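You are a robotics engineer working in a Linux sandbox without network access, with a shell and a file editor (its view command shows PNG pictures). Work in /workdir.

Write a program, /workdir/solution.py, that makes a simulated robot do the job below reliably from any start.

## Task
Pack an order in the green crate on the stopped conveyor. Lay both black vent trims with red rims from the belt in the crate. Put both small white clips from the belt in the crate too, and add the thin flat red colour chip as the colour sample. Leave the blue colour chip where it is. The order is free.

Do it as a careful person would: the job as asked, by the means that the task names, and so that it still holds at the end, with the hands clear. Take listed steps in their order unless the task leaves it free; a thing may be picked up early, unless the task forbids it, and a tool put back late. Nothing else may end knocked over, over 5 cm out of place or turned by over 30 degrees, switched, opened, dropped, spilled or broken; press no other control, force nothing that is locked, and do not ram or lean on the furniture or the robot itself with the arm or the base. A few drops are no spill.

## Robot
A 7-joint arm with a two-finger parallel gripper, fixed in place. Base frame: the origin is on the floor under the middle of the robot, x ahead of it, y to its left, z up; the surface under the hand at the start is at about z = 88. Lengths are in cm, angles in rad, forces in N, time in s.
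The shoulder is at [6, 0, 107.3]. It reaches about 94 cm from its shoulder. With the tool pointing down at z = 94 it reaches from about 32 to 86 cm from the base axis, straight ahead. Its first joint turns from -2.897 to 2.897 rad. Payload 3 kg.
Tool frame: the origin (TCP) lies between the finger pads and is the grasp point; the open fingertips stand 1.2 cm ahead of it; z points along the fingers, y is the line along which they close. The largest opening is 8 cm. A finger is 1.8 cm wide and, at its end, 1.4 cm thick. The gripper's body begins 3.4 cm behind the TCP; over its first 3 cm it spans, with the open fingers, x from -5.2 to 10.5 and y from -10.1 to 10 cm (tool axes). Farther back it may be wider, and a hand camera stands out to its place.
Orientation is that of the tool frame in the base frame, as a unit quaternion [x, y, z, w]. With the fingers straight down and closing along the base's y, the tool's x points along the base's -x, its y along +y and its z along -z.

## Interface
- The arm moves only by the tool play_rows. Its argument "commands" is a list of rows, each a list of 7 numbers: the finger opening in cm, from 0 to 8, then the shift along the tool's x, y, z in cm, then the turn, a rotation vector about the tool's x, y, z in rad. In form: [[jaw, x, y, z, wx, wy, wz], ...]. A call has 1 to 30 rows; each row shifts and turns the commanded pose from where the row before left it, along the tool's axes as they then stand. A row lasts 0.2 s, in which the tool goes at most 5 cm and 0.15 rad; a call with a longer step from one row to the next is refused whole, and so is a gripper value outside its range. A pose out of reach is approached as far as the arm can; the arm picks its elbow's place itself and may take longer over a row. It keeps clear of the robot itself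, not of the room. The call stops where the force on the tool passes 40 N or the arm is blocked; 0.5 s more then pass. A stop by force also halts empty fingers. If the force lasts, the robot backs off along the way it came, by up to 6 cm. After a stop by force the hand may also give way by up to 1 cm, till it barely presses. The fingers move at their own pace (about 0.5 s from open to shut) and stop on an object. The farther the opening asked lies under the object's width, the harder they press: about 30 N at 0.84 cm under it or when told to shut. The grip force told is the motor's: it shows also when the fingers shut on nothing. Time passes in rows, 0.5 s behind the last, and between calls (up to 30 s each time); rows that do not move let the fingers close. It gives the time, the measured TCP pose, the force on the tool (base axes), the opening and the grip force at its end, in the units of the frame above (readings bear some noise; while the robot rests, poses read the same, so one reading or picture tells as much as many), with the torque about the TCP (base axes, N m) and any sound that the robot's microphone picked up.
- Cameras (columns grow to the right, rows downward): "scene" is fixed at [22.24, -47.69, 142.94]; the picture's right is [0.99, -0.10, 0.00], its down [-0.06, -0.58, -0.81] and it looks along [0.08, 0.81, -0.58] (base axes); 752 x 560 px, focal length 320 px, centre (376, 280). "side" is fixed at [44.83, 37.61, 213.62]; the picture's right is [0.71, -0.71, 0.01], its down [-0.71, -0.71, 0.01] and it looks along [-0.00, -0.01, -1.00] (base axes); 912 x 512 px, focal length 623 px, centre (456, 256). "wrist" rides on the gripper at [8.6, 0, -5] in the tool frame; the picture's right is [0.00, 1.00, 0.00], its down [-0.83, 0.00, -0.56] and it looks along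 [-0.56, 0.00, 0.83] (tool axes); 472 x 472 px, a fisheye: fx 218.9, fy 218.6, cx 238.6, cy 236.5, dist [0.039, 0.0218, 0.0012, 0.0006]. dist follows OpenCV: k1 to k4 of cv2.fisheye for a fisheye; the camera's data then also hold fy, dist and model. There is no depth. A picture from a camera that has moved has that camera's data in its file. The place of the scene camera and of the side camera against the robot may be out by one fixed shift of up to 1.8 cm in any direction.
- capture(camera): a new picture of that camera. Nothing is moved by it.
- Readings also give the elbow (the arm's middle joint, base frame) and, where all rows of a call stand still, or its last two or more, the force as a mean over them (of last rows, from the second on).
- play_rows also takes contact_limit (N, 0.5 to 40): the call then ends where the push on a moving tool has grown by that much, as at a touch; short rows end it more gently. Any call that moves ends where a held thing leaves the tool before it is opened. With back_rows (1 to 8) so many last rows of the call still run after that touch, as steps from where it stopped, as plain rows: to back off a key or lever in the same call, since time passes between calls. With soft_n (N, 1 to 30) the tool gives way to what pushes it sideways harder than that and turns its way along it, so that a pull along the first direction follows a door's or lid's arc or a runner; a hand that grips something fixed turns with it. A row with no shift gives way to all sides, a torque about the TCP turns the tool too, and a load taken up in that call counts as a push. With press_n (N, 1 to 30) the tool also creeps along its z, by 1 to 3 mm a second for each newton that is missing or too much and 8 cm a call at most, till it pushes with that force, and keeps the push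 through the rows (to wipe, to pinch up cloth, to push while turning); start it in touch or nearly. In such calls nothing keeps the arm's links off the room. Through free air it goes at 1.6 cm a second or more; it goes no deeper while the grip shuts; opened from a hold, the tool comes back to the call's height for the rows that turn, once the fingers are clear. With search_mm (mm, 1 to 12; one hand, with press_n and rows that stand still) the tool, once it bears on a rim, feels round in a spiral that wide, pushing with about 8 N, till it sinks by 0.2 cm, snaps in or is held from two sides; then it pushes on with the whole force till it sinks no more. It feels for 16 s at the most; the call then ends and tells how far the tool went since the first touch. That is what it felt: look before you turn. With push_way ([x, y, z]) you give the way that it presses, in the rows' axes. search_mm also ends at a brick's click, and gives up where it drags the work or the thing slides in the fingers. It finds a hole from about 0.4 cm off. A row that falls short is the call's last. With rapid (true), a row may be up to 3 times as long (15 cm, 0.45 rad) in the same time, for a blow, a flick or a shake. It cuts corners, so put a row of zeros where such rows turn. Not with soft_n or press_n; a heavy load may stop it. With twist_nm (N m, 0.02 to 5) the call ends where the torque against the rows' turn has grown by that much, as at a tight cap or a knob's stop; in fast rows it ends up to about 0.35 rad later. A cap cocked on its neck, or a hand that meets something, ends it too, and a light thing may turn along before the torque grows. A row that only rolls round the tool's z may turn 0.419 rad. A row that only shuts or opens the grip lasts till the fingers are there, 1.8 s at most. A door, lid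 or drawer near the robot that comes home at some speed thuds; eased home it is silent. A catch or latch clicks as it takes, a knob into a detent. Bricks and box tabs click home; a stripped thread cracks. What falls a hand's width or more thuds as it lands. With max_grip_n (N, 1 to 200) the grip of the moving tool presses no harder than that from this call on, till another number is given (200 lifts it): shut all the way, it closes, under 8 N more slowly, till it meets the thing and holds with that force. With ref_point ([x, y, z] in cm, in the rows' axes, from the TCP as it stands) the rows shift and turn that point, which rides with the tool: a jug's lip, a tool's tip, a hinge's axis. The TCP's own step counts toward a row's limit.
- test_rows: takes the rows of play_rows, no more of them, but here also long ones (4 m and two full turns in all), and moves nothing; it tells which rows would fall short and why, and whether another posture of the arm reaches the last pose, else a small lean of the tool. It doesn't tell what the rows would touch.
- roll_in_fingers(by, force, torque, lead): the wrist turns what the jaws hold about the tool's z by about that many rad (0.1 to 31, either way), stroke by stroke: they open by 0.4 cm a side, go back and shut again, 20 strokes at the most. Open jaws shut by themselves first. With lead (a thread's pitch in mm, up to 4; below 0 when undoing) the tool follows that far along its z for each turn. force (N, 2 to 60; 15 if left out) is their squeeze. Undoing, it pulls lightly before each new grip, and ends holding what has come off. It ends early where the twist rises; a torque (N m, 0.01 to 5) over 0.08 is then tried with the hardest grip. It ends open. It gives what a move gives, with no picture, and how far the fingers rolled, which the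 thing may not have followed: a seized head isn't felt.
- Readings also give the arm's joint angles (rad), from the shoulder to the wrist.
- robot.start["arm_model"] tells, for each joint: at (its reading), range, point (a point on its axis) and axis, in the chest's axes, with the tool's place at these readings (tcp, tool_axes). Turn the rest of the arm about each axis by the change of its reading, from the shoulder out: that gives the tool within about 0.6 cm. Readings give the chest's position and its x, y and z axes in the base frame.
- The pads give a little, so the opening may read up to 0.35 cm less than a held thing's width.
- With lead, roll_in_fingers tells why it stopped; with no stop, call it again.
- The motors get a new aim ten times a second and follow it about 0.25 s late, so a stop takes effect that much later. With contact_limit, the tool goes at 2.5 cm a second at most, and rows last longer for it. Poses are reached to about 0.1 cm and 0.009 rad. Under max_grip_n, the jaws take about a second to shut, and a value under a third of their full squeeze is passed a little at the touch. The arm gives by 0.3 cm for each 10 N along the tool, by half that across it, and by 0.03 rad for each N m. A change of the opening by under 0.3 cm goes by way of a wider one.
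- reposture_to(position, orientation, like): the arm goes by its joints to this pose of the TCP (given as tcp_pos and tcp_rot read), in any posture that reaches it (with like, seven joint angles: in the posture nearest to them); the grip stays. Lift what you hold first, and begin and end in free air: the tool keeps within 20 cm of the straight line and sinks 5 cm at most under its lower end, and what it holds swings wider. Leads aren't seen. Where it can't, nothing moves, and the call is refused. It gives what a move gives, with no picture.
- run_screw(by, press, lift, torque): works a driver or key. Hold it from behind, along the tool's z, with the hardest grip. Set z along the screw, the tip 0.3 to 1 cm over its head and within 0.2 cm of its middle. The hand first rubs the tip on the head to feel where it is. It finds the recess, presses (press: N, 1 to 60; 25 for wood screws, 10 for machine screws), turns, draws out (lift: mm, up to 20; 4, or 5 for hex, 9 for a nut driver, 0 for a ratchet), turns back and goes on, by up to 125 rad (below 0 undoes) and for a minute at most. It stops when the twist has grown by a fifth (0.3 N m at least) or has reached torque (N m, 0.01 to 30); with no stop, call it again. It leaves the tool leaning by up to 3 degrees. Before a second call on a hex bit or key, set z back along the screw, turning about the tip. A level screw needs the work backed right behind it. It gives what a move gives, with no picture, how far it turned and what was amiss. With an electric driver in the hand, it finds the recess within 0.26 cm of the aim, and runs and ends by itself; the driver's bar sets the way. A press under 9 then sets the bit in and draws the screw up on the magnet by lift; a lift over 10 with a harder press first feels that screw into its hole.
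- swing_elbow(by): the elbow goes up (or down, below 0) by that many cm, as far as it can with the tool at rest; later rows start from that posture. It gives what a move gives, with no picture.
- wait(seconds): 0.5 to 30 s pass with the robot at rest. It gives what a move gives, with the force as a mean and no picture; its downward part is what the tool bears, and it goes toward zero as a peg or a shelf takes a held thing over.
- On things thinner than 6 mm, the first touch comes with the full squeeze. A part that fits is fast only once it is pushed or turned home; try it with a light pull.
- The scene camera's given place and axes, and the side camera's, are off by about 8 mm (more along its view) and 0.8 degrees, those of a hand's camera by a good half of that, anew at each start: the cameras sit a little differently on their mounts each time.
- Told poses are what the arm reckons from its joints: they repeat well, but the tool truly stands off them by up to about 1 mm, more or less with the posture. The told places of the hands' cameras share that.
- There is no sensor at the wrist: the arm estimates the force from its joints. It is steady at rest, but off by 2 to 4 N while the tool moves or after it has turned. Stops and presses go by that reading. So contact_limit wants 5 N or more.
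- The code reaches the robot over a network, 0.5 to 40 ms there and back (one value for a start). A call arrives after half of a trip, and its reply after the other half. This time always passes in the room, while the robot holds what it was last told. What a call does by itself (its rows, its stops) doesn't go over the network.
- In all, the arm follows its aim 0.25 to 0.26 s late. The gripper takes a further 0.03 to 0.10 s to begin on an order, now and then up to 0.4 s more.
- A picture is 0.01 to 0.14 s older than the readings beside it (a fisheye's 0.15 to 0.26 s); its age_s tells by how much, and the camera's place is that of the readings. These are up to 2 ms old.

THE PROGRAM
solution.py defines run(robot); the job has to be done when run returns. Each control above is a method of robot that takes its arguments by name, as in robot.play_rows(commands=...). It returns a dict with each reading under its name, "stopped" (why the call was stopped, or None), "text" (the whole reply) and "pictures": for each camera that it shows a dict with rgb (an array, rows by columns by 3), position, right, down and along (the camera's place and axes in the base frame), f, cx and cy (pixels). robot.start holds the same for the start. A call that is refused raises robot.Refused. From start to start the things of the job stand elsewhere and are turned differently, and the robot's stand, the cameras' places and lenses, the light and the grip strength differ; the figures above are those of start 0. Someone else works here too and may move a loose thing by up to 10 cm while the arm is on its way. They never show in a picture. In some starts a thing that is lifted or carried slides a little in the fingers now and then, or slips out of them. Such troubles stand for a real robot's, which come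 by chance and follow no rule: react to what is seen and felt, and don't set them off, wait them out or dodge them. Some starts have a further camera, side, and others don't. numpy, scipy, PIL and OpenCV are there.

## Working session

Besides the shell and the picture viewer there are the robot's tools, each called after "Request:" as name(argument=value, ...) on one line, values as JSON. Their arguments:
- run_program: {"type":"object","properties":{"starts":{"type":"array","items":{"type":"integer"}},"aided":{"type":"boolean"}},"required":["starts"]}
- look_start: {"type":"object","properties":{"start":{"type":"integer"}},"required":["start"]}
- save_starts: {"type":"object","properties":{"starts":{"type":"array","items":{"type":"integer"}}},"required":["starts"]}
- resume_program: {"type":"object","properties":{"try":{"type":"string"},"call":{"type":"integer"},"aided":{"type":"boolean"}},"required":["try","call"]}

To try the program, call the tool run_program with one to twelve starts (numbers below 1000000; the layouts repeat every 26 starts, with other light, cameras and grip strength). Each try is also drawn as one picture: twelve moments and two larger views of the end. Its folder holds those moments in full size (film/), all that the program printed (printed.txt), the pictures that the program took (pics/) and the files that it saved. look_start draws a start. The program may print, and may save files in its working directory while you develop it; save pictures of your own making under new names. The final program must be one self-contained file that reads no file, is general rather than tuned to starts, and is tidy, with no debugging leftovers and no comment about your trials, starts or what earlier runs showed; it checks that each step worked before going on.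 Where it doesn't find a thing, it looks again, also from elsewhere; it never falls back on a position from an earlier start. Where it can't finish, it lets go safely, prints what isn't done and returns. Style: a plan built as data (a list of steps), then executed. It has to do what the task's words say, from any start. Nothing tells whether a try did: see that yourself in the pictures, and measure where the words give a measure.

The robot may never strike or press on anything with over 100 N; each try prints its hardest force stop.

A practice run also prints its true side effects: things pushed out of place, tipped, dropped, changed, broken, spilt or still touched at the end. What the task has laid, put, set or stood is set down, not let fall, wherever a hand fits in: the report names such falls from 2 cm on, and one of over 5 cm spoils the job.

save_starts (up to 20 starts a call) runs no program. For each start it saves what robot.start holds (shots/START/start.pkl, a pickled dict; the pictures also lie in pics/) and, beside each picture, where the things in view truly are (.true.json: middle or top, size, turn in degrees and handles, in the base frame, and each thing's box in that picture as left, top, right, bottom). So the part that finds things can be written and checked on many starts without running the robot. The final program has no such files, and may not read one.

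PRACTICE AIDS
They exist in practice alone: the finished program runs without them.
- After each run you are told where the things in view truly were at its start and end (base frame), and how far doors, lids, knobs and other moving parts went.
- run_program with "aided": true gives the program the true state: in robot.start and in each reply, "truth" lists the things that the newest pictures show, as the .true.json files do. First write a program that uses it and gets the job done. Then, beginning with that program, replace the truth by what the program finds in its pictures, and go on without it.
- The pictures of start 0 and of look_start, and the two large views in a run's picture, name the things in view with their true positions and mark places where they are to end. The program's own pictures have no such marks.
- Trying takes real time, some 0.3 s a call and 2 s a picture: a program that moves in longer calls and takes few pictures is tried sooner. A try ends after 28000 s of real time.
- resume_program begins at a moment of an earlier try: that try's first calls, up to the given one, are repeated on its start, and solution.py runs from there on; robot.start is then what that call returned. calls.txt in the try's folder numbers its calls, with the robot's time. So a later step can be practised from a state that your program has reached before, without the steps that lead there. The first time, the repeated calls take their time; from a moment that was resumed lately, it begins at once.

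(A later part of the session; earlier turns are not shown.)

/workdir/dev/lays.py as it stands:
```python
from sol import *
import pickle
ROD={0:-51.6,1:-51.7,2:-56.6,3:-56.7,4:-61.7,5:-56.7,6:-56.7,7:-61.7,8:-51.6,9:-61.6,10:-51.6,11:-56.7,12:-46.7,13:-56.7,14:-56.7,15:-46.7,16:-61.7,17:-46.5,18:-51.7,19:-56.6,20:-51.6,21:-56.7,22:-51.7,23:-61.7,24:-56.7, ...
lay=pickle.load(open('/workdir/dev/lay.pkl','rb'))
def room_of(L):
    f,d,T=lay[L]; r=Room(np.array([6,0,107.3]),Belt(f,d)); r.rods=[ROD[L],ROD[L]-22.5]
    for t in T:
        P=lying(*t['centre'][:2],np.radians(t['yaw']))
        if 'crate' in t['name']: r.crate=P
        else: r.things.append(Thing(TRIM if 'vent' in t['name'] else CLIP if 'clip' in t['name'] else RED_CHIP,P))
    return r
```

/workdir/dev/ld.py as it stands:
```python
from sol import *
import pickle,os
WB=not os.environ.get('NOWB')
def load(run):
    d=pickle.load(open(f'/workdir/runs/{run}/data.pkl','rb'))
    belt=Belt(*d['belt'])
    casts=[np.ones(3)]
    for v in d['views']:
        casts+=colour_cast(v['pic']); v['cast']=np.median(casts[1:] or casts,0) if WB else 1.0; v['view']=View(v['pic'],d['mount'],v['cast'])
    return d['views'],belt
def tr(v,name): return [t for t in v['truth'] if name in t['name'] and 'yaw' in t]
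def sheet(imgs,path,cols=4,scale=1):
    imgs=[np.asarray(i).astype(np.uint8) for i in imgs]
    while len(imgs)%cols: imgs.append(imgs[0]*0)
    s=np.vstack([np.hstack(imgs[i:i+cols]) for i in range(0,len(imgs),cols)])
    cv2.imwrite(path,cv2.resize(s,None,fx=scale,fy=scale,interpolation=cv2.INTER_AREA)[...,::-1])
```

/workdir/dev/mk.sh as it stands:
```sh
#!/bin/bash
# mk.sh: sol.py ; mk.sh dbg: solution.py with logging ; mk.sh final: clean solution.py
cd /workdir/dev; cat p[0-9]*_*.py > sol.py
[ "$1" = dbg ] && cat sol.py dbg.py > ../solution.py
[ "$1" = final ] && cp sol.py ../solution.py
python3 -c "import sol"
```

```bash
cd /workdir/dev; cat p5*.py p6*.py
```

```text
# ---------------------------------------------------------------- planning
CARRY_Z = BELT_Z + CRATE_HEIGHT + 6.0       # a load passes over the crate's rim and under the rods
UNDER_Z = BELT_Z + CRATE_HEIGHT - 2.9       # the gripper's body is over the rim and under the rods
HIGH_Z = POST_TOP + 6.5                     # the hand passes over everything
LEEWAY = 2.8                                # from this far over its place, a load is lowered by feel
LEAST, FAIR, AMPLE = 0.3, 1.0, 1.5          # margins


@dataclass
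class Approach:
    """A way down from the carrying height, with its margin, and that less its drawbacks."""
    path: list = ()
    margin: float = -np.inf
    merit: float = -np.inf


def best_approach(room, stances, drawbacks, opening, load=None, level=BELT_Z, wanted=AMPLE):
    """Of these stances the best, with a way to it: straight down, or down and sideways under a rod."""
    def worth(margin):
        return np.minimum(margin, wanted) - 5 * (margin < LEAST)

    stances, best = room.unwound(stances), Approach()
    for snag in room.snags:
        drawbacks = drawbacks + 0.4 * (np.linalg.norm((stances - snag) * [1, 1, 0, 3, 3], axis=1) < 1.5)
    margins = room.margin(stances, opening, load, level)
    if load:
        margins = np.minimum(margins, room.margin(raised(stances, UNDER_Z - 2), opening, load, level))
    bounds = worth(margins) - drawbacks
    for i in np.argsort(-bounds)[:80]:
        for offset, z in [(0, UNDER_Z), *product((1.5, 3, 4.5) if load else (), (UNDER_Z, UNDER_Z - 2))]:
            if bounds[i] - 0.05 * offset < best.merit + 0.02:
                break
            aside = shifted(stances[i], offset * heading(room.belt.facing + np.pi / 2))
            bend = [raised(aside, z), raised(stances[i], z)] if offset else []
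            path = [backed(aside, CARRY_Z), *bend, stances[i]]
            margin = room.margin(between(path), opening, load, level).min()
            merit = worth(margin) - drawbacks[i] - 0.05 * offset
            best = Approach(path, margin, merit) if merit > best.merit else best
    return best


def best_of(approaches):
    return max(approaches, key=lambda approach: approach.merit, default=Approach())


def grip_stance(thing, grip, lean):
    """The stance for a grip; the tool leans by that much against the thing, which may itself lie aslant."""
    x, y, height, yaw, _ = grip
    dip = FINGERTIP * (np.cos(lean) - 1) + 0.9 * abs(np.sin(lean))
    ahead = thing.pose[:3, :2] @ heading(yaw)
    return np.array([*carried(thing.pose, [(x, y, height + dip)])[0], np.arctan2(ahead[1], ahead[0]),
                     lean + np.arcsin(ahead[2])])


def in_hand(thing, stance):
    """The thing posed in the tool's frame; the fingers set a trim square to themselves."""
    pose = np.linalg.inv(tool_pose(stance)) @ thing.pose
    if thing.kind is TRIM:
        pose = rigid([0, 0, 0], Rotation.from_rotvec(np.cross(pose[:3, 2], [0, 0, -1])).as_matrix()) @ pose
    return Thing(thing.kind, pose)


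def plan_grasp(room, thing, sequels=None):
    """The best way to take a thing; sequels tells for each grip how well the thing can then be laid down."""
    kind, room, stances, drawbacks = thing.kind, room.without(thing), [], []
    if not kind.symmetry:
        thing = Thing(kind, lying(*thing.place, yaw_of(room.crate), thing.level))
    extras = [AMPLE - max(sequel.merit, -2) for sequel in sequels] if sequels else np.zeros(len(kind.grips))
    for (grip, extra), lean in product(zip(kind.grips, extras), kind.leans):
        cant = abs(thing.pose[2, :2] @ heading(grip[3] + np.pi / 2))
        if cant < 0.3:
            stances.append(grip_stance(thing, grip, lean))
            drawbacks.append(grip[4] + extra + 2 * abs(lean) + 3 * cant)
    if not stances:
        return Approach()
    return best_approach(room, stances, np.array(drawbacks), kind.wide, level=thing.level)


def plan_lift(room, stance, load, level):
    """The way up with a load; from under the crate's overhanging rim it is first drawn out sideways."""
    options = []
    for length, way in [(0, 0), *product((1.5, 3, 4.5), np.arange(12) * np.pi / 6)]:
        low = shifted(backed(stance, stance[2] + 0.8), length * heading(way))
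        path = [low, backed(low, CARRY_Z)]
        margin = room.margin(between(path), load.kind.loose, load, level).min()
        options.append(Approach(path if length else path[1:], margin, min(margin, FAIR) - 0.1 * length))
    return best_of(options)


def plan_drag(room, thing):
    """The way for the open fingers down onto a flat thing in the crate, and with it to where it can be taken."""
    room, yaw = room.without(thing), yaw_of(thing.pose)
    if thing.pose[2, 2] < 0.94 or thing.level > BELT_Z + 5:
        return Approach()
    skew = wrap(yaw_of(room.crate) + np.pi / 2 - yaw, np.pi)
    goals = [Thing(thing.kind, lying(x, y, yaw + skew, thing.level))
             for x, y, _ in carried(room.crate, [(-3.9, 0, 0), (3.9, 0, 0)])]
    goal = max(goals, key=lambda goal: plan_grasp(room, goal).merit - 0.1 * np.linalg.norm(goal.place - thing.place))
    stroke = np.array([*(goal.place - thing.place), 0, np.clip(2 * skew, -0.3, 0.3), 0])    # it turns half as far
    stances = room.unwound([grip_stance(thing, (x, y, thing.kind.height + FINGERTIP, turn, 0), 0)
                            for x, y, turn in product(range(-7, 8), range(-7, 8), np.arange(24) * np.pi / 12)])
    bearing = -thing.outside(carried(tool_pose(stances), fingers(8)[[0, 3], :3]))
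    stances = stances[bearing.max(1) > 0.3]
    drawbacks = (np.maximum(FAIR - room.margin(stances + stroke, 8, level=thing.level), 0) +
                 0.1 * np.maximum(5 - bearing[bearing.max(1) > 0.3], 0).sum(1))
    approach = best_approach(room, stances, drawbacks, 8, level=thing.level, wanted=FAIR)
    return replace(approach, path=[*approach.path, approach.path[-1] + stroke])


def upright_stances(places, yaws, load):
    """Stances at all these places and yaws with the load's underside at z = 0, and its middles and corners."""
    stances = np.array([(*xy, 0, yaw, 0) for xy, yaw in product(places, yaws)])
    stances[:, 2] = -(tool_pose(stances[0]) @ load.pose)[2, 3]
    poses = tool_pose(stances)
    return stances, (poses @ load.pose)[:, :2, 3], carried(poses, load.corners())


def apart(stances, load, things, room_between):
    """For each stance, whether the load's outline there keeps clear of those of the things."""
    poses, clear = tool_pose(stances) @ load.pose, np.ones(len(stances), bool)
    axes, shape = np.moveaxis(turn2(yaw_of(poses)), -1, 0), Thing(load.kind, np.eye(4))
    for thing in things:
        clear &= shape.outside((thing.balls()[:, :2] - poses[:, None, :2, 3]) @ axes).min(1) > room_between
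        clear &= thing.outside(poses[:, :2, 3]) > 0
    return clear


def plan_packing(room, load):
    """The best way to lay a load in the crate: on its floor, or else on the trims that lie there."""
    large, step = load.kind is TRIM, 0.6
    spots = np.array(list(product(*[np.arange(-count, count + 1) * step for count in (CRATE_INNER - 5) // step])))
    lengthwise = round(2 * yaw_of(load.pose) / np.pi + 1) / 2
    squarely, skews = ([lengthwise, lengthwise + 1], 0.02) if large else (np.arange(4) / 2, 0.04)
    yaws = yaw_of(room.crate) + np.pi * np.add.outer(squarely, [0, -skews, skews]).ravel()
    stances, middles, corners = upright_stances(carried(room.crate, at_height(spots, 0))[:, :2], yaws, load)
    ends = carried(tool_pose(stances), [(-5, -10, 0), (-5, 10, 0), (10, 0, 0)])
    free = (np.abs(room.in_crate_frame(np.hstack([corners, ends]))) < CRATE_INNER).all((1, 2))
    small = [thing for thing in room.packed + room.fallen if thing.kind is not TRIM]
    trims, middles_in_crate = room.in_crate(TRIM), room.in_crate_frame(middles)
    off_middle, drawbacks = np.abs(middles_in_crate[:, 1]), np.zeros(len(stances))
    if large:
        room = replace(room, packed=room.in_crate(CLIP) + trims)
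        for thing in small:
            drawbacks += (1.5 if thing.kind is CLIP else 0.1) * ~apart(stances, load, [thing], 0.3)
    else:
        free &= apart(stances, load, small, 0.2)
        drawbacks += 1.5 * ~apart(stances, load, trim_berths(room) if load.kind is CLIP else [], 0.9)
    for fall in room.falls:     # what has fallen is laid on a fresh spot
        drawbacks += np.interp(np.linalg.norm(middles_in_crate - fall, axis=1), [0, 5.2, 5.8, 8], [2.5, 2, 0.2, 0])
    choices = []
    if not (large and trims):
        choices.append((BELT_Z + CRATE_FLOOR, free, 0.08 * np.abs(off_middle - 3) if large else 0.4 / (1 + off_middle)))
    if trims:
        bearing = -trims[-1].outside(middles)
        extras = 0.04 * np.linalg.norm(middles - trims[-1].place, axis=1) + 0.3 * np.maximum(3.5 - bearing, 0)
        choices.append((trims[-1].top, free & (bearing > (1 if large else 3.5)), extras + 0.5 * (load.kind is CLIP)))
    best = best_of(best_approach(room, (stances + [0, 0, level, 0, 0])[fit], (drawbacks + extras)[fit],
                                 load.kind.loose, load, level, AMPLE if large else FAIR)
                   for level, fit, extras in choices if fit.any())
    return by_the_middle(room, best, load) if best.path and not (large or trims) else best


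def by_the_middle(room, approach, load):
    """The same end, reached by going down nearer the crate's middle; by a wall, the hand can pick nothing up."""
    end = approach.path[-1]
    for share in (0.85, 0.7, 0.55, 0.4, 0.25):
        low = raised(shifted(end, share * (room.crate[:2, 3] - end[:2])), end[2] + LEEWAY)
        path = [raised(low, CARRY_Z), low, raised(end, low[2]), end]
        if room.margin(between(path), load.kind.loose, load).min() > min(approach.margin, FAIR) - 0.1:
            return replace(approach, path=path)
    return approach


def held_trims():
    trim = Thing(TRIM, lying(0, 0, 0))
    return [in_hand(trim, grip_stance(trim, grip, 0)) for grip in TRIM.grips]


def trim_packings(room):
    """For each grip on a trim, the best way to lay the trim in the crate."""
    return [plan_packing(room, load) for load in held_trims()]


def trim_berths(room):
    """A trim as it would lie in the crate, either way round: the part of the floor to be kept free."""
    if room.in_crate(TRIM):
        return []
    packings = zip(trim_packings(replace(room, falls=[])), held_trims(), TRIM.grips)
    best, load, _ = max(packings, key=lambda packing: packing[0].merit - packing[2][4])
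    return [Thing(TRIM, tool_pose(end) @ load.pose @ lying(0, 0, turn, 0))
            for end in best.path[-1:] for turn in (0, np.pi)]


def plan_parking(room, load, near):
    """The best way to lay a load on a free part of the belt, near that place."""
    alongs = room.belt.local([thing.place for thing in room.things] + [room.crate[:2, 3], near])[:, 1]
    places = room.belt.world(np.arange(-18, 19, 3.0)[:, None], np.arange(alongs.min(), alongs.max() + 16, 2.0))
    yaws = room.belt.facing + np.arange(4) * np.pi / 2
    stances, middles, corners = upright_stances(places.reshape(-1, 2), yaws, load)
    fit = room.belt.holds(corners, 1).all(1) & (room.outside_crate(corners).min(1) > 3)
    fit &= apart(stances, load, room.things, 1)
    if not fit.any():
        return Approach()
    small = room.on_belt(CLIP) + room.on_belt(RED_CHIP)
    drawbacks = 0.02 * np.linalg.norm(middles - near, axis=1) + 1.5 * ~apart(stances, load, small, 3)
    return best_approach(room, (stances + [0, 0, BELT_Z, 0, 0])[fit], drawbacks[fit], load.kind.loose, load)


def plan_route(room, start, goal, opening, load=None):
    """Waypoints from one stance to another: the first of a list of ever wider ways that is clear."""
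    need = min(2.3, *room.margin([start, goal], opening, load)) - 0.3
    middle = np.mean([start, goal], 0)
    alongs = room.belt.local([start, goal])[:, 1]
    detours = [[]] + [[np.array([*room.belt.world(across, along), 0, yaw, 0]) for yaw in yaws]
                      for along in (alongs.mean(), alongs.min() + 12, alongs.min() + 25) for across in (0, -10, 10)
                      for yaws in ([middle[3]], [goal[3]], [start[3]], [start[3], goal[3]])]
    routes = [[start, goal]]
    for z in [z for z in (CARRY_Z, CARRY_Z + 2, ROD_Z + 5, HIGH_Z) if z > min(start[2], goal[2]) - 1]:
        routes += [[start, *raised([*first, *detour, *last], z), goal] for detour in detours
                   for first, last in (([start], [goal]), ([], [goal]), ([start], []))]
    best = Approach()
    for route in routes:
        margin = room.margin(between(route, 2.5), opening, load).min()
        best = best_of([best, Approach(route, margin - need, margin)])
        if margin > need:
            break
    return best


def vantage(room, target, z):
    """A stance at that height from which the hand's camera sees a place on the belt well."""
    back = np.arange(-12, 70, 2.0)
    lean = -np.clip(np.arctan2(back, z + 5 - BELT_Z), 0, 0.45)
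    places = target - back[:, None] * heading(room.azimuth(target))
    stances = np.column_stack([at_height(places, z), np.full(len(back), room.azimuth(target) + np.pi), lean])
    merits = np.minimum(room.margin(stances, 8), 4) - 0.02 * np.abs(back + 2)
    return stances[merits.argmax()]


@dataclass
class Haul:
    """Sliding the crate like a drawer, by one wall: that wall's outward direction, and how far."""
    outward: float
    length: float

    def result(self, room):
        return room.with_crate(rigid(at_height(self.length * heading(self.outward), 0), np.eye(3)) @ room.crate)

    def has_room(self, room):
        """Whether the crate would stand well on the belt, and come no nearer to a post than is safe."""
        posts, after = room.belt.world(ROD_FROM, np.array(room.rods)), self.result(room)
        clear = after.outside_crate(posts) > np.minimum(room.outside_crate(posts) - 0.3, 2)
        return room.belt.holds(after.crate[:2, 3], 8) and clear.all()

    def would_hit(self, room, thing):
        now, then = (state.outside_crate(thing.balls()).min() for state in (room, self.result(room)))
        return then < min(now - 0.5, 1.5)

    def would_shut_in(self, room, thing):
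        return plan_grasp(self.result(room), thing).merit < min(plan_grasp(room, thing).merit - 0.1, 0.7)

    def blockers(self, room):
        """The things on the belt that the crate would come too near, for itself or for the hand."""
        return [thing for thing in room.things
                if self.would_hit(room, thing) or (thing.kind is not BLUE_CHIP and self.would_shut_in(room, thing))]

    def approach(self, room):
        """The open fingers' way down beside the wall (within it to pull, outside it to push), and along.

        Leaning fingers would press the rim down and tip the crate, so their stroke is short and rises.
        """
        way, options = heading(self.outward), []
        wall = room.crate[:2, 3] + (np.abs(way @ room.crate[:2, :2]) @ CRATE_HALF) * way
        gap, slack = (-3.2, 1.0) if self.length > 0 else (2.1, -1.2)
        for lean in (0, -0.15, -0.3, -0.45, -0.55) if self.length > 0 else (0,):
            z = BELT_Z + CRATE_HEIGHT - 1.1 - 1.6 * lean        # a leaning hand's camera must clear the rim
            hook = room.unwound([*(wall + gap * way), z, self.outward, lean])
            length, rise = (min(self.length, 5), 0.9) if lean else (self.length, 0)
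            path = [backed(hook, CARRY_Z), hook, raised(shifted(hook, (length + slack) * way), z + rise)]
            margin = replace(room, crate=None).margin(between(path), 8).min()
            options.append(Approach(path, margin, min(margin, FAIR) + lean))
        return best_of(options)


def trims_merit(room):
    """How well the worst placed trim on the belt can be taken and laid in the crate."""
    sequels = trim_packings(room)
    return min([plan_grasp(room, trim, sequels).merit for trim in room.on_belt(TRIM)] + [best_of(sequels).merit])


def plan_haul(room):
    """How to draw the crate out from under the rods so that the trims can be laid in; None if there is no need."""
    best, merit = None, trims_merit(room)
    if merit > FAIR:
        return None
    along = room.belt.local(room.crate[:2, 3])[1]
    lack = max([rod + 10 - along for rod in room.rods if rod < along + 15] + [5])
    for outward in yaw_of(room.crate) + np.arange(4) * np.pi / 2:
        gain = np.sin(outward - room.belt.facing)
        for share in (1, 0.85, 0.7, 0.55) if gain > 0.6 else ():
            haul = Haul(outward, share * lack / gain)
            after, blockers = haul.result(room), haul.blockers(room)
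            drawback = 1 - share + 0.3 * len(blockers)
            allowed = haul.has_room(room) and all(thing.kind is not BLUE_CHIP for thing in blockers)
            if allowed and AMPLE - drawback > merit:
                after.things = [thing for thing in after.things if thing not in blockers]
                hauled = min(trims_merit(after), haul.approach(room).margin + 0.5) - drawback
                best, merit = (haul, hauled) if hauled > merit else (best, merit)
    return best


def plan_shove(room, thing):
    """How to push the crate away from a thing on the belt that is too near it for the hand; None if that won't do."""
    for length, outward in product((4.5, 7, 10), yaw_of(room.crate) + np.arange(4) * np.pi / 2):
        shove = Haul(outward, -length)
        after = shove.result(room)
        if (shove.has_room(room) and not any(shove.would_hit(room, other) for other in room.things) and
                min(shove.approach(room).margin, Haul(outward, length).approach(after).margin) > LEAST and
                plan_grasp(after, thing).margin > 2 * LEAST):
            return shove
    return None

# ---------------------------------------------------------------- moving
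class Trouble(Exception):
    """Something did not work out; the step that met it may be tried anew."""


# Manners of moving: the longest shift and turn of a row, and the push at which the move ends.
FREE = dict(step=4.5, turn=0.13)
LADEN = dict(step=2.6, turn=0.08)
SLOW = dict(step=1.2, turn=0.04)
WARY = dict(step=0.5, turn=0.03, contact_limit=9)
FEELING = dict(step=0.14, turn=0.01, contact_limit=5.5)
HAULING = dict(step=0.5, turn=0.03, contact_limit=28)
DRAGGING = dict(step=0.4, turn=0.02, press_n=10)
EMPTY = 0.15        # shut fingers that are nearer together than this hold nothing


class Arm:
    def __init__(self, robot):
        self.robot, self.opening = robot, 8.0
        self.shoulder = np.add(robot.start["chest position"], robot.start["arm_model"]["point"][1])
        self._note(robot.start)

    def _note(self, reply):
        self.pose = rigid(reply["tcp_pos"], Rotation.from_quat(reply["tcp_rot"]).as_matrix())
        self.gap, self.elbow = reply["finger_gap"], np.array(reply["elbow"])
        away, (x, y, z) = self.pose[:3, 3] - self.shoulder, self.pose[:3, :3].T
        rough = np.arctan2(away[1], away[0]) + np.pi - reply["joint angles"][6]
        yaw = rough + wrap(np.arctan2(y[0], -y[1]) - rough)
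        self.stance = np.array([*self.pose[:3, 3], yaw, np.arctan2(x[2], -z[2])])
        return reply["stopped"]

    def _play(self, rows, **options):
        try:
            return self._note(self.robot.play_rows(commands=np.asarray(rows, float).tolist(), **options))
        except self.robot.Refused as refusal:
            raise Trouble(f"a move was refused ({refusal})") from refusal

    def move(self, goal, step, turn, **options):
        """Goes straight to a stance, gently at both ends; gives the reason if it was stopped."""
        start, span = self.stance, goal - self.stance
        steps = max(np.linalg.norm(span[:3]) / step, np.abs(span[3:]).sum() / turn)
        ramp = 2 if step > 1 and steps > 0.5 else 0
        calls = int(steps / 27) + 1
        for call in range(calls):
            count = int(steps / calls) + 1 + ramp
            pace = np.minimum(np.minimum(np.arange(1, count + 1), np.arange(count, 0, -1)), ramp + 1)
            shares = (call + np.cumsum(pace) / pace.sum()) / calls
            poses = np.concatenate([[self.pose], tool_pose(start + shares[:, None] * span)])
            deltas = np.linalg.inv(poses[:-1]) @ poses[1:]
            rows = np.column_stack([np.full(count, self.opening), deltas[:, :3, 3],
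                                    Rotation.from_matrix(deltas[:, :3, :3]).as_rotvec()])
            stop = self._play(rows, **options)
            if stop:
                return stop
        return None

    def error(self, goal):
        """How far the hand is from a stance, with its turn counted at 10 cm from the tool's axis."""
        return np.linalg.norm((goal - self.stance) * [1, 1, 1, 10, 10])

    def reach(self, goal, manner, within=1.0):
        """Goes to a stance and makes sure that it got there."""
        for _ in range(3):
            if self.error(goal) < 0.1:
                return
            stop = self.move(goal, **manner)
            if stop and self.error(goal) > within:
                raise Trouble(f"the arm was stopped ({stop.split(';')[0]})")
            if self.error(goal) < within:
                return
        if self.error(goal) > within + 0.3:
            raise Trouble("the arm fell short of its goal")

    def feel_down(self, lowest, expected):
        """Sinks until it touches, and tells whether it did. A touch over the expected height is tried twice."""
        goal = backed(self.stance, lowest)
        touched = self.move(goal, **FEELING)
        if touched and self.stance[2] > expected:
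            touched = self.move(goal, **FEELING)
        return bool(touched)

    def grip(self, opening):
        """Sets the fingers; a limit above their strength makes them shut slowly, yet with all their force."""
        self.opening = opening
        for _ in range(3):
            if not self._play([[opening, 0, 0, 0, 0, 0, 0]] * 2, max_grip_n=100):
                return

    def drag(self, stroke):
        """Presses on what the fingertips touch, and takes it along."""
        self._play([[self.opening, 0, 0, 0, 0, 0, 0]] * 3, press_n=DRAGGING["press_n"])
        self.move(self.stance + stroke, **DRAGGING)

    def raise_elbow(self, height):
        if self.elbow[2] < height - 1.0:
            with suppress(self.robot.Refused):
                self._note(self.robot.swing_elbow(by=float(height - self.elbow[2])))

    def picture(self):
        return self.robot.capture(camera="wrist")["pictures"]["wrist"]
```

```bash
cd /workdir/dev; sed -n 1,270p p7*.py
```

```text
# ---------------------------------------------------------------- the job
def in_plain_view(thing, view):
    """Whether the view would have to show the thing, if it were still there."""
    corners = thing.corners()
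    around = corners + 1.5 * unit(corners - thing.pose[:3, 3])
    near = np.linalg.norm(thing.place - view.place[:2]) < 0.8 * (view.place[2] - BELT_Z)
    return near and view.sample(view.rgb, around[None])[1].all()


def follow_thing(stance, before, after):
    """The stance carried along with a thing that is seen anew, and how far that takes it."""
    symmetry = before.kind.symmetry
    turn = wrap(yaw_of(after.pose) - yaw_of(before.pose), symmetry) if symmetry else 0.0
    place = after.place + turn2(turn) @ (stance[:2] - before.place)
    rise = (after.pose @ np.linalg.solve(before.pose, [*stance[:3], 1]))[2] - stance[2]
    moved = np.linalg.norm(place - stance[:2]) + 10 * abs(turn) + 0.5 * abs(rise)
    return np.array([*place, stance[2] + rise, stance[3] + turn, stance[4]]), moved


def nearest(things, place):
    return min(things, key=lambda thing: np.linalg.norm(thing.place - place), default=None)


class Packer:
    def __init__(self, robot):
        self.arm, self.start_pictures = Arm(robot), list(robot.start["pictures"].values())
        self.room = Room(self.arm.shoulder)
        self.mount = np.zeros(6)        # correction to the hand camera's told place
        self.casts = [np.ones(3)]       # the colour of white in its pictures
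        self.views = []                 # those of the first survey
        self.load = None                # what the hand holds, posed in the tool's frame
        self.aim = None                 # the stance at which it is to be let go
        self.trail = []                 # the way back out to free air
        self.drawn = []                 # for each haul of the crate, its direction and where the crate stood

    # ------------------------------------------------------------ getting about
    def go(self, stance, manner, within=1.0):
        self.arm.reach(stance, manner, within)
        if self.load and self.arm.gap < EMPTY:
            raise Trouble(f"the {self.load.kind.name} has slipped")

    def travel(self, goal):
        self.back_out()
        route = plan_route(self.room, self.arm.stance, goal, self.arm.gap, self.load)
        if route.merit < LEAST and route.margin < 0:
            raise Trouble("there is no clear way")
        for stance in route.path[1:]:
            self.go(stance, LADEN if self.load else FREE)
        if not self.load:
            self.arm.raise_elbow(self.room.posture(goal)[1][2])

    def follow(self, path, manner=WARY, within=0.3):
        """Goes in among the things, and remembers the way back."""
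        for stance in path:
            self.trail.append(self.arm.stance)
            self.go(stance, manner, within)

    def back_out(self):
        while self.trail:
            last = len(self.trail) == 1
            self.go(self.trail[-1], LADEN if last and not self.load else SLOW, 3 if last else 1)
            self.trail.pop()

    def open_to(self, opening):
        self.back_out()
        self.arm.grip(opening)

    # ------------------------------------------------------------ looking
    def look(self, stance=None):
        if stance is not None:
            self.travel(stance)
        picture = self.arm.picture()
        self.casts += colour_cast(picture)
        return View(picture, self.mount, np.median(self.casts[1:] or self.casts, 0))

    def look_at(self, place, attempt=0):
        """A view of a place from above; each further attempt is made from somewhere else."""
        aside = (0, 7, 10, 13)[attempt % 4] * heading(2.4 * attempt)
        return self.look(vantage(self.room, place + aside, HIGH_Z))

    def look_along(self, alongs, across=0.0):
        if self.room.belt.local(self.arm.stance)[1] > np.mean(alongs):
            alongs = alongs[::-1]
        return [self.look_at(self.room.belt.world(across, along)) for along in alongs]

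    def notice(self, views, kinds=KINDS):
        """Brings the list of the things on the belt up to date with these views."""
        room = self.room
        for kind in kinds:
            sightings = [(view, Thing(kind, pose)) for view in views for pose in kind.find(view, room.belt, BELT_Z)]
            sightings.sort(key=lambda sighting: np.linalg.norm(sighting[0].place - sighting[1].pose[:3, 3]))
            unseen = [thing for thing in room.on_belt(kind) if not any(in_plain_view(thing, view) for view in views)]
            kept = []
            for thing in [thing for view, thing in sightings if room.is_credible(thing, view)] + unseen:
                if all(np.linalg.norm(thing.place - other.place) > kind.same for other in kept):
                    kept.append(thing)
            room.things = [thing for thing in room.things if thing.kind is not kind] + kept
            room.fallen = [thing for thing in room.fallen
                           if not (thing.kind is kind and thing.seen and any(map(thing.coincides, kept)))]

    def notice_crate(self, views):
        """Brings the crate's pose up to date with these views, if they show it clearly."""
        crate, sides = fit_crate(views, self.room.belt, self.room.crate)
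        if sides >= 3 and self.room.crate is None:
            self.room.crate = crate
        elif sides >= 3:
            yaw = yaw_of(self.room.crate)
            self.room = self.room.with_crate(lying(*crate[:2, 3], yaw + wrap(yaw_of(crate) - yaw, np.pi)))
        return sides >= 3

    def look_at_crate(self, first=0):
        for attempt in range(first, first + 4):
            view = self.look_at(self.room.crate[:2, 3], attempt)
            if self.notice_crate([view]):
                return view
        raise Trouble("the crate is not clearly seen")

    def spot_in_crate(self, thing, view):
        """Notes whether the view shows a thing in the crate, and if so how it lies."""
        pose = self.room.find_again(thing, view)
        if pose is not None and self.room.outside_crate(pose[:2, 3]) < -1:
            thing.pose, thing.seen = lying(*pose[:2, 3], yaw_of(pose), pose[2, 3]), True

    def locate(self, thing):
        """Looks how a fallen thing lies."""
        view = self.look_at(thing.place, thing.tries - 1)
        self.notice_crate([view])
        pose = self.room.find_again(thing, view)
        if pose is None:
            raise Trouble(f"the fallen {thing.kind.name} is not seen")
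        if not thing.seen:
            self.room.falls += list(self.room.in_crate_frame([thing.place, pose[:2, 3]]))
        thing.pose, thing.seen = pose, True

    def search(self, kind):
        """The things of a kind on the belt; if none is known, the belt is looked over, and again from elsewhere."""
        for attempt in range(2):
            if not self.room.on_belt(kind):
                self.notice(self.look_along(np.array([-45, -15, 15, 45]) + 14 * attempt, -8 * attempt))
        return self.room.on_belt(kind)

    # ------------------------------------------------------------ handling
    def choose(self, kind, count):
        """The thing of a kind to take next, or None: one that has fallen, else the nearest that gave no trouble."""
        room = self.room
        fallen = [thing for thing in room.fallen if thing.kind is kind]
        for thing in fallen:
            if thing.tries < 5:
                thing.tries += 1
                self.locate(thing)
                return thing
        if len(room.in_crate(kind)) + len(fallen) >= count:
            return None
        things = self.search(kind)
        if not things:
            raise Trouble(f"no {kind.name} is seen on the belt")
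        return min(things, key=lambda thing: room.outside_crate(thing.place)
                   + 100 * (sum(thing.outside(snag) < 2 for snag in room.snags) // 2))

    def sight(self, thing, stance):
        """The thing as it is now seen from a stance, or None."""
        known, view = self.room.things, self.look(stance)
        if thing in self.room.fallen:
            pose = self.room.find_again(thing, view)
            thing.pose = thing.pose if pose is None else pose
            return None if pose is None else thing
        self.notice([view])
        match = nearest([other for other in self.room.on_belt(thing.kind) if other not in known], thing.place)
        return match if match and np.linalg.norm(match.place - thing.place) < 12 else None

    def drag(self, thing):
        """Slides a flat thing in the crate to where the hand has room to take it; tells whether it could."""
        approach = plan_drag(self.room, thing)
        if approach.margin < LEAST:
            return False
        above, touch, end = approach.path
        self.open_to(8.0)
        self.travel(above)
        self.follow([backed(touch, touch[2] + 2)])
        if self.arm.feel_down(touch[2] - 2, touch[2] + 1):
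            self.arm.drag(end - touch)
        self.trail = [backed(self.arm.stance, CARRY_Z)]
        return self.sight(thing, vantage(self.room, thing.place, HIGH_Z)) is not None

    def make_room(self, thing, margin):
        """Parts a thing from the crate's wall if that hinders the hand; tells whether it did."""
        if self.room.outside_crate(thing.place) < 0:
            return margin < 2 * LEAST and thing.kind is not CLIP and self.drag(thing)
        shove = plan_shove(self.room, thing) if margin < LEAST else None
        if shove:
            self.haul(shove)
        return bool(shove)

    def hover(self, thing, sequels):
        """Brings the hand over a thing and looks closely; gives the thing as seen, and the stance to take it."""
        for _ in range(6):
            grasp, before = plan_grasp(self.room, thing, sequels), replace(thing)
            if self.make_room(thing, grasp.margin):
                continue
            if grasp.margin < LEAST:
                self.room.snags += [np.append(thing.place, [0, 0, 0])] * 2
                self.notice([self.look_at(thing.place, 1)])
                raise Trouble(f"the {thing.kind.name} cannot be reached")
            self.open_to(thing.kind.wide)
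            seen = self.sight(thing, grasp.path[0]) or self.sight(thing, vantage(self.room, thing.place, CARRY_Z + 8))
            if seen is None:
                self.room.things = self.room.without(thing).things
                raise Trouble(f"the {thing.kind.name} is no longer there")
            (end, moved), thing = follow_thing(grasp.path[-1], before, seen), seen
            if moved < 1.0:
                self.travel(backed(end, CARRY_Z))
                return thing, end
        raise Trouble(f"the {thing.kind.name}'s place is not clear")

    def take(self, thing, sequels=None):
        """Picks a thing up and makes sure that it is well held."""
        kind, arm, fell = thing.kind, self.arm, thing in self.room.fallen
        doubt = 1.1 if fell else 0.2        # about its height
        thing, end = self.hover(thing, sequels)
        self.room.snags.append(end)
        self.follow([backed(end, end[2] + 3)], WARY if fell else LADEN)
        arm.reach(backed(end, end[2] + doubt + 0.4) if kind.by_touch else end, WARY, 0.2)
        if kind.by_touch:
            touched = arm.feel_down(end[2] - doubt - 0.2, end[2] + 0.15)
            if arm.stance[2] > end[2] + doubt or not (fell or (touched and arm.stance[2] > end[2] - doubt)):
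                raise Trouble(f"the fingertips did not come down right at the {kind.name}")
        arm.grip(0.0)
        if not kind.held[0] < arm.gap < kind.held[1]:
            arm.grip(kind.wide)
            raise Trouble(f"the fingers missed the {kind.name}")
        self.room.snags.pop()
        self.load, self.aim = in_hand(thing, end if fell else arm.stance), None
        self.room = self.room.without(thing)
        if kind is TRIM:
            self.trail = plan_lift(self.room, arm.stance, self.load, thing.level).path[::-1]
        self.back_out()
        if not kind.held[0] < arm.gap < kind.held[1] or (kind is TRIM and self.sag() > 3.2):
            thing.pose = self.set_down([backed(arm.stance, end[2])], leeway=9).pose
            (self.room.fallen if fell else self.room.things).append(thing)
            raise Trouble(f"the {kind.name} hung askew")

    def sag(self):
        """By how much the held trim is seen to hang lower than it would if it were level."""
        level = self.arm.pose @ self.load.pose
        pose, share = fit_trim(self.look(), level, leeway=(0.15, 1.0, 0.1))
        return level[2, 3] - Thing(TRIM, pose).corners()[:, 2].min() if share > 0.25 else np.inf

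    def lay(self, approach, leeway=LEEWAY):
        """Carries the load to its place and sets it down there."""
        if approach.margin < LEAST:
            raise Trouble(f"there is no room for the {self.load.kind.name}")
        self.travel(approach.path[0])
        return self.set_down(approach.path[1:], leeway)

    def set_down(self, path, leeway):
        """Lowers the load till it rests, at most leeway above the path's end; lets go, and gives it as it lies."""
        *way, end = path
        kind, arm, self.aim = self.load.kind, self.arm, end
        self.room.snags.append(end)
        self.follow([*way, backed(end, end[2] + leeway)])
        rests = arm.feel_down(end[2] - 5, end[2] + 0.6)
        if arm.gap < EMPTY:
            raise Trouble(f"the {kind.name} has slipped")
        if not rests or arm.stance[2] > end[2] + leeway - 0.2:
            raise Trouble(f"the {kind.name} did not come to rest where it should")
        self.room.snags.pop()
        pose = tool_pose(end) @ self.load.pose
        arm.grip(max(kind.loose, arm.gap + 1.0))
```

```bash
cd /workdir/dev; sed -n 271,500p p7*.py; cat dbg.py
```

```text
        self.load = None
        return Thing(kind, lying(*pose[:2, 3], yaw_of(pose), pose[2, 3]))

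    def note_laid(self, thing):
        """Counts a thing as laid in the crate, and looks whether it is there."""
        self.room.packed.append(thing)
        self.room.falls = []
        view = self.look_at_crate()
        self.spot_in_crate(self.room.packed[-1], view)

    def note_loss(self):
        """Looks for a load that has slipped. Unless it was all but down in its place, it has to be laid anew."""
        kind, pose, self.load = self.load.kind, self.arm.pose @ self.load.pose, None
        lost = Thing(kind, lying(*pose[:2, 3], yaw_of(pose), self.room.level_at(pose[:2, 3])))
        if self.aim is not None and self.arm.error(self.aim) < 1.8 and self.room.outside_crate(lost.place) < 0:
            self.note_laid(lost)
            return
        known = len(self.room.on_belt(kind))
        try:
            self.open_to(kind.wide)
            self.notice([self.look_at(lost.place)])
        finally:
            self.room.fallen += [lost] * (len(self.room.on_belt(kind)) <= known)

    def recover(self):
        """Gets out into free air with an empty hand; a load that is still held goes back on the belt."""
        if self.load and self.arm.gap < EMPTY:
            self.note_loss()
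        self.back_out()
        if self.load:
            place = (self.arm.pose @ self.load.pose)[:2, 3]
            self.room.things.append(self.lay(plan_parking(self.room, self.load, place), leeway=7))
            self.back_out()

    def stroke(self, haul):
        """Slides the crate some way with the open fingers, and looks where it has got to."""
        approach = haul.approach(self.room)
        if approach.margin < LEAST:
            raise Trouble("the crate's wall cannot be reached")
        (above, hook, end), way = approach.path, heading(haul.outward)
        self.open_to(8.0)
        self.travel(above)
        self.follow([hook])
        self.arm.move(end, **HAULING)
        free = shifted(self.arm.stance, -0.8 * np.sign(haul.length) * way)
        self.trail = [backed(free, CARRY_Z), free]
        self.room = replace(haul, length=(free - hook)[:2] @ way).result(self.room)
        self.look_at_crate()

    def slide_crate(self, outward, goal):
        """Slides the crate by the wall that faces about that way, until it has come to the goal."""
        for _ in range(4):
            outward += wrap(yaw_of(self.room.crate) - outward, np.pi / 2)
            haul = Haul(outward, (goal - self.room.crate[:2, 3]) @ heading(outward))
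            if abs(haul.length) < 1.5:
                return
            self.stroke(haul)
        raise Trouble("the crate did not go all the way")

    def haul(self, haul):
        """Moves the crate, and notes how to bring it back."""
        self.drawn.append((haul.outward, self.room.crate[:2, 3]))
        self.slide_crate(haul.outward, haul.result(self.room).crate[:2, 3])

    # ------------------------------------------------------------ the steps of the plan
    def find_conveyor(self, attempt):
        self.arm.reach(raised(self.arm.stance, max(self.arm.stance[2], HIGH_Z)), FREE)
        views = [View(picture) for picture in self.start_pictures]
        if attempt:
            azimuth = (0, 0.8, -0.8)[attempt % 3]
            place = self.arm.shoulder[:2] + 48 * heading(azimuth)
            self.arm.reach(np.array([*place, HIGH_Z, azimuth + np.pi, 0]), FREE)
            views = [self.look()]
        self.room.belt, score = find_belt(views, np.radians(np.arange(-100, 100, 1.5)), 0.5)
        if score < 0.15:
            raise Trouble("the conveyor is not seen")

    def interpret(self, kinds):
        """Takes the belt, the rods, the crate and these kinds of things from the views of the survey."""
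        room = self.room
        room.belt = find_belt(self.views, room.belt.facing + np.radians(np.arange(-3, 3.1, 0.25)), 0.25)[0]
        room.rods = find_rods(self.views, room.belt)
        if not any(map(self.notice_crate, [self.views] + [[view] for view in self.views[::-1]])):
            raise Trouble("the crate is not clearly seen")
        self.notice(self.views, kinds)

    def survey(self, attempt):
        self.views += self.look_along(np.array([-62, -36, -8, 22, 52]) + 7 * attempt, -4 * attempt)
        self.interpret((RED_CHIP, BLUE_CHIP))
        if not self.room.things:
            raise Trouble("no colour chip is seen")

    def calibrate(self, attempt):
        """Finds how the hand's camera sits, from a chip seen from several sides."""
        room, views = self.room, []
        chips = sorted(room.things, key=lambda chip: abs(np.linalg.norm(chip.place - room.shoulder[:2]) - 55))
        place = chips[attempt % len(chips)].place
        for turn, z in ((1.7, 106), (3.1, 110), (4.5, 105), (5.7, 108)):
            yaw = room.azimuth(place) + turn
            stances = np.array([(*(place - back * heading(room.azimuth(place)) - 2 * heading(yaw)), z, yaw, 0)
                                for back in (0, 3, -3, 6, -6, 9, 12, 15)])
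            clear = room.margin(stances, 8) > 3
            views += [self.look(stances[clear][0])] if clear.any() else []
        mount, misfit = fit_mount(self.views + views, room.belt)
        if misfit > 1.5:
            raise Trouble("the chip's sightings do not agree")
        self.mount = mount

    def take_stock(self, attempt):
        along = self.room.belt.local(self.room.crate[:2, 3])[1]
        self.views += self.look_along([along + 12 + 5 * attempt], -6) + [self.look_at(self.room.crate[:2, 3], attempt)]
        for view in self.views:
            view.remount(self.mount)
        self.interpret(KINDS)
        self.search(TRIM)

    def draw_crate_out(self, attempt):
        """Where a rod bars the way into the crate, draws the crate out from under it, clearing its way first."""
        haul = plan_haul(self.room)
        if haul is None:
            return
        for blocker in haul.blockers(self.room):
            self.take(nearest(self.room.on_belt(blocker.kind), blocker.place) or blocker)
            parked = self.lay(plan_parking(haul.result(self.room), self.load, blocker.place))
            self.room.things.append(parked)
        self.notice([self.look_at(self.room.crate[:2, 3] + (haul.length + 20) * heading(haul.outward))])
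        if any(haul.would_hit(self.room, thing) for thing in self.room.things):
            raise Trouble("the crate's way is not clear")
        self.haul(haul)

    def pack(self, kind, count, attempt):
        """Lays things of a kind in the crate until that many are in it."""
        if attempt > 1 and not self.room.fallen:
            self.look_at_crate(attempt)
        while thing := self.choose(kind, count):
            self.take(thing, trim_packings(self.room.without(thing)) if kind is TRIM else None)
            self.note_laid(self.lay(plan_packing(self.room, self.load)))

    def check_crate(self, attempt):
        """Looks again for what has not been seen in the crate, and for what may have come along on a trim."""
        known = [thing for thing in self.room.fallen if thing.seen]
        self.room.fallen = [thing for thing in known if self.room.outside_crate(thing.place) < 0]
        self.room.packed += [Thing(thing.kind, thing.pose) for thing in known if thing not in self.room.fallen]
        for turn in range(1, 4):
            if not all(thing.seen for thing in self.room.packed):
                view = self.look_at_crate(turn + attempt)
                for thing in [thing for thing in self.room.packed if not thing.seen]:
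                    self.spot_in_crate(thing, view)
        self.room.packed = [thing for thing in self.room.packed if thing.seen]

    def make_up(self, attempt):
        first = attempt % len(ORDER)
        for kind, count in ORDER[first:] + ORDER[:first]:
            self.pack(kind, count, 0)

    def open_points(self):
        """What of the job is not done."""
        points = [f"{count - len(self.room.in_crate(kind))} of {count} {kind.name}(s) not seen laid in the crate"
                  for kind, count in ORDER if len(self.room.in_crate(kind)) < count]
        points += [f"a {thing.kind.name} lies as it fell" for thing in self.room.fallen]
        return points + ["the crate is not back in its place"] * bool(self.drawn)

    def push_crate_back(self, attempt):
        while self.drawn:
            self.look_at_crate(attempt)
            self.slide_crate(*self.drawn[-1])
            self.drawn.pop()

    def withdraw(self, attempt):
        if self.arm.stance[2] < HIGH_Z - 1:
            self.travel(vantage(self.room, self.arm.stance[:2], HIGH_Z))


@dataclass
class Step:
    what: str
    action: callable
    arguments: tuple = ()
    attempts: int = 3
    vital: bool = False     # the later steps cannot do without it


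# The small things go in first: from the crate's flat floor they can be picked up again if they slip.
ORDER = ((CLIP, 2), (RED_CHIP, 1), (TRIM, 2))
PLAN = [
    Step("find the conveyor", Packer.find_conveyor, attempts=4, vital=True),
    Step("look over the belt", Packer.survey, vital=True),
    Step("calibrate the hand's camera", Packer.calibrate),
    Step("find the crate and the things", Packer.take_stock, vital=True),
    Step("draw the crate clear of the rods", Packer.draw_crate_out, attempts=8),
    Step("put both clips in the crate", Packer.pack, ORDER[0], attempts=12),
    Step("add the red chip", Packer.pack, ORDER[1], attempts=10),
    Step("keep the crate clear of the rods", Packer.draw_crate_out, attempts=4),
    Step("lay both vent trims in the crate", Packer.pack, ORDER[2], attempts=14),
    Step("check what is in the crate", Packer.check_crate),
    Step("make up what is missing", Packer.make_up, attempts=6),
    Step("push the crate back to its place", Packer.push_crate_back, attempts=4),
    Step("take the hand clear", Packer.withdraw),
]


def perform(packer, step):
    for attempt in range(step.attempts):
        try:
            packer.recover()
            step.action(packer, *step.arguments, attempt)
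            return True
        except Trouble as trouble:
            print(f"{step.what}: {trouble}")
    return False


def run(robot):
    packer = Packer(robot)
    for step in PLAN:
        if not perform(packer, step):
            print(f"Could not {step.what}.")
            if step.vital:
                break
    points = packer.open_points()
    print("Not done: " + "; ".join(points) if points else "The order is packed.")


# ======== development only ========
import pickle as _pickle, time as _time, traceback as _tb
np.set_printoptions(precision=2, suppress=True, linewidth=200)
_LOG = open("log.txt", "w"); _DATA = []; _T0 = _time.time(); _PK = []
def _log(*a): print(*a, file=_LOG, flush=True)
class _Spy:
    def __init__(s, r): s._r = r; s.start = r.start; s.Refused = r.Refused; s.last = r.start; s.n = 0
    def __getattr__(s, name):
        def call(**k):
            o = getattr(s._r, name)(**k); s.n += 1
            if name == "capture":
                _DATA.append(dict(n=s.n, pic=o["pictures"][k["camera"]], truth=o.get("truth"), p=s.last["tcp_pos"], rot=s.last["tcp_rot"], step=_STEP[0], gap=s.last["finger_gap"]))
                _log(s.n, "capture", len(_DATA) - 1, [(t["name"].split()[-1], t["centre"], t["yaw"], t["tilt"]) for t in o.get("truth") or [] if "yaw" in t and "centre" in t])
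            elif "tcp_pos" in o:
                s.last = o
                _log(s.n, name[:5], len(k.get("commands", [])), k.get("contact_limit", ""), "t%.0f" % o["time"], o["tcp_pos"], "F", o["wrist_force"], "gap", o["finger_gap"], o["grasp_force"], "q", np.round(o["joint angles"], 1), o["stopped"] or "", ("| " + o["text"][:400].replace("\n", " ")) if o["stopped"] and "contact" not in o["stopped"] else "", o.get("sound", ""))
                if k.get("contact_limit") == 28 and _PROBE:
                    q = s._r.capture(camera="scene"); s.n += 1
                    _log("   probe", [(t["centre"], t["yaw"], t["tilt"]) for t in q.get("truth") or [] if "crate" in t["name"] and "centre" in t])
            return o
        return call
_STEP = [""]; _PROBE = False
def _wrap(name):
    f = getattr(Packer, name)
    def g(self, *a, **k):
        if not _PK: _PK.append(self)
        _log(">>", name, "cpu%.0f" % _time.process_time(), *[x.kind.name + str(x.place) if isinstance(x, Thing) else ("m%.2f %s" % (x.margin, x.path[-1] if len(x.path) else "")) if isinstance(x, Approach) else x.name if isinstance(x, Kind) else x for x in a if not callable(x) and not isinstance(x, (list, View, tuple, set))])
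        if name not in ("notice", "notice_crate"): _STEP[0] = name
        try: r = f(self, *a, **k)
        except Trouble as t:
            if not getattr(t, "told", 0): _log("!! trouble", name, t)
            t.told = 1; raise
        R = self.room
        if name in ("notice",): _log("   things", [(t.kind.name[:5], *np.round(t.place, 2).tolist(), round(float(np.degrees(yaw_of(t.pose))), 1)) for t in R.things])
        if name in ("notice_crate",) and R.crate is not None: _log("   crate", R.crate[:2, 3], "%.1f" % np.degrees(yaw_of(R.crate)))
        if name in ("sag", "drag", "make_room") and r is not False: _log("   ->", np.round(np.array(r, float), 2))
        if name in ("spot_in_crate", "locate") or (name == "sight" and a[0] in R.fallen):
            t = a[0]; _log("   at", t.seen, t.pose[:3, 3], "crate", R.in_crate_frame(t.place), "yaw %.0f tilt %.0f" % (np.degrees(yaw_of(t.pose)), np.degrees(np.arccos(min(1, t.pose[2, 2])))), r is not None)
        if name in ("take_stock", "survey"): _log("   belt", R.belt, "rods", np.array(R.rods), "mount", self.mount)
        return r
    setattr(Packer, name, g)
    for st in PLAN:
        if st.action is f: st.action = g
for _n in [n for n in vars(Packer) if n[0] != "_" and n not in ("travel", "follow", "back_out", "look", "look_at", "look_along", "open_to", "go", "choose", "search", "interpret", "recover", "hover", "note_laid")]: _wrap(_n)
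_DROPS = []; _SCEN = None
_lay = Packer.lay
def _lay2(self, approach, leeway=LEEWAY):
    key = (self.load.kind.name.split()[-1], len(self.room.in_crate(self.load.kind)))
    hit = [d for d in _DROPS if d[:2] == key]
    if hit and leeway == LEEWAY and approach.margin >= LEAST and self.room.outside_crate(approach.path[-1]) < 0:
        _DROPS.remove(hit[0]); d = hit[0][2]
        S = between(plan_route(self.room, self.arm.stance, approach.path[0], self.arm.gap, self.load).path, 0.5)
        s = S[np.abs(np.linalg.norm(S[:, :2] - S[-1, :2], axis=1) - d).argmin()]
        if d < 0: s = S[np.abs(self.room.outside_crate((tool_pose(S) @ self.load.pose)[:, :2, 3]) + d).argmin()]
        self.travel(s); _log("## DROP", hit[0], "tcp", self.room.in_crate_frame(s), "load", self.room.in_crate_frame((self.arm.pose @ self.load.pose)[:2, 3]))
        self.arm.grip(self.arm.gap + 0.5); self.arm.grip(0.0)
        raise Trouble("test drop")
    return _lay(self, approach, leeway)
Packer.lay = _lay2
_run = run
def run(robot):
    if _SCEN: _DROPS.extend(_SCEN(np.random.default_rng(int(abs(sum(robot.start["pictures"]["scene"]["position"])) * 1000)))); print(_DROPS)
    try: _run(_Spy(robot))
    except Exception:
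        _log(_tb.format_exc()); print(_tb.format_exc()[-250:])
    finally:
        pk = _PK[0]
        _pickle.dump(dict(views=_DATA, mount=pk.mount, belt=(pk.room.belt.facing, pk.room.belt.distance)), open("data.pkl", "wb"))
        print("real %.0f cpu %.0f" % (_time.time() - _T0, _time.process_time()))
```

```bash
cd /workdir/dev; nproc; cat t_reg.py; (./mk.sh; nohup python3 t_reg.py > reg0.txt 2>&1 &) ; ls ../runs | tail -30
```

```text
2
# offline regression of the survey: t_reg.py [aug]
from ld import *
from lays import room_of
import glob,sys,re
from multiprocessing import Pool
np.set_printoptions(precision=2,suppress=True,linewidth=200)
AUG=len(sys.argv)>1
def one(run):
    V,belt=load(run); L=int(run.split('start')[1])%26; T=room_of(L)
    first=[]
    for v in V:
        if v['step'] not in ('survey','calibrate','take_stock','find_conveyor'): break
        first.append(v)
    if AUG:
        r=np.random.default_rng(L+len(V)+int(sys.argv[1])); g=np.exp(r.normal(0,.045,3))*np.exp(r.normal(0,.2)); s=r.uniform(0,.7); n=r.uniform(0,3); casts=[]
        for v in first:
            im=cv2.GaussianBlur(v['pic']['rgb'].astype(np.float32),(0,0),s+.01)*g+r.normal(0,n,v['pic']['rgb'].shape); v['pic']=dict(v['pic'],rgb=np.clip(im,0,255).astype(np.uint8))
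            casts+=colour_cast(v['pic']); v['cast']=np.median(casts or [np.ones(3)],0) if WB else 1.
    p=Packer.__new__(Packer); p.room=Room(T.shoulder,Belt(belt.facing,belt.distance)); out=[]; err={}
    mk=lambda steps:[View(v['pic'],np.zeros(6),v['cast']) for v in first if v['step'] in steps]
    p.views=mk(('survey',))[:5]
    try: p.interpret((RED_CHIP,BLUE_CHIP))
    except Trouble as t: out.append('SURVEY '+str(t))
    mount,mis=fit_mount(p.views+mk(('calibrate',)),p.room.belt)
    if mis>1.5: out.append('CAL'); mount=np.zeros(6)
    p.views+=mk(('take_stock',))
    for w in p.views: w.remount(mount)
    try: p.interpret(KINDS)
    except Trouble as t: return run,out+['STOCK '+str(t)],err
    R=p.room; err['crate']=np.linalg.norm(R.crate[:2,3]-T.crate[:2,3])
    for k in (TRIM,CLIP,RED_CHIP):
        if len(R.on_belt(k))!=len(T.on_belt(k)): out.append(f'{k.name} {len(R.on_belt(k))}')
        else: err[k.name]=max(np.linalg.norm(nearest(R.on_belt(k),t.place).place-t.place) for t in T.on_belt(k))
    if not R.rods or min(abs(r-T.rods[0]) for r in R.rods)>.7 or any(min(abs(r-q) for q in T.rods)>2 for r in R.rods): out.append(f'rods {np.array(R.rods)} {T.rods}')
    if not AUG:
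        S=[fit_crate([v['view']],belt)[1] for v in V if v['step']=='look_at_crate'][:3]
        if S and min(S)<3: out.append(f'sides {S}')
    out+=[f'{k} {e:.1f}' for k,e in err.items() if e>1.1]
    if AUG and out: out.append(f'g{g} s{s:.1f} n{n:.1f}')
    return run,out,err
if __name__=='__main__':
    runs={}
    for d in sorted(glob.glob('/workdir/runs/*start*/data.pkl')):
        run=d.split('/')[-2]
        if int(run[:3])>=15 and not 19<=int(run[:3])<=28: runs[run.split('start')[1]]=run
    E={}
    with Pool(2) as P:
        for run,out,err in P.imap(one,list(runs.values())):
            if out: print(run,out,flush=True)
            for k,e in err.items(): E.setdefault(k,[]).append(e)
    print(len(runs),{k:np.percentile(e,[50,90,100]).round(2).tolist() for k,e in E.items()})
025_start163
026_start163
027_start163
028_start163
029_start165
029_start182
030_start200
030_start201
030_start203
030_start205
031_start1000
031_start1001
031_start1002
031_start1003
031_start1004
031_start1005
031_start1006
031_start1007
031_start1008
031_start1009
031_start1010
031_start1011
032_start208
032_start209
032_start210
032_start211
032_start213
032_start214
032_start215
032_start217
```

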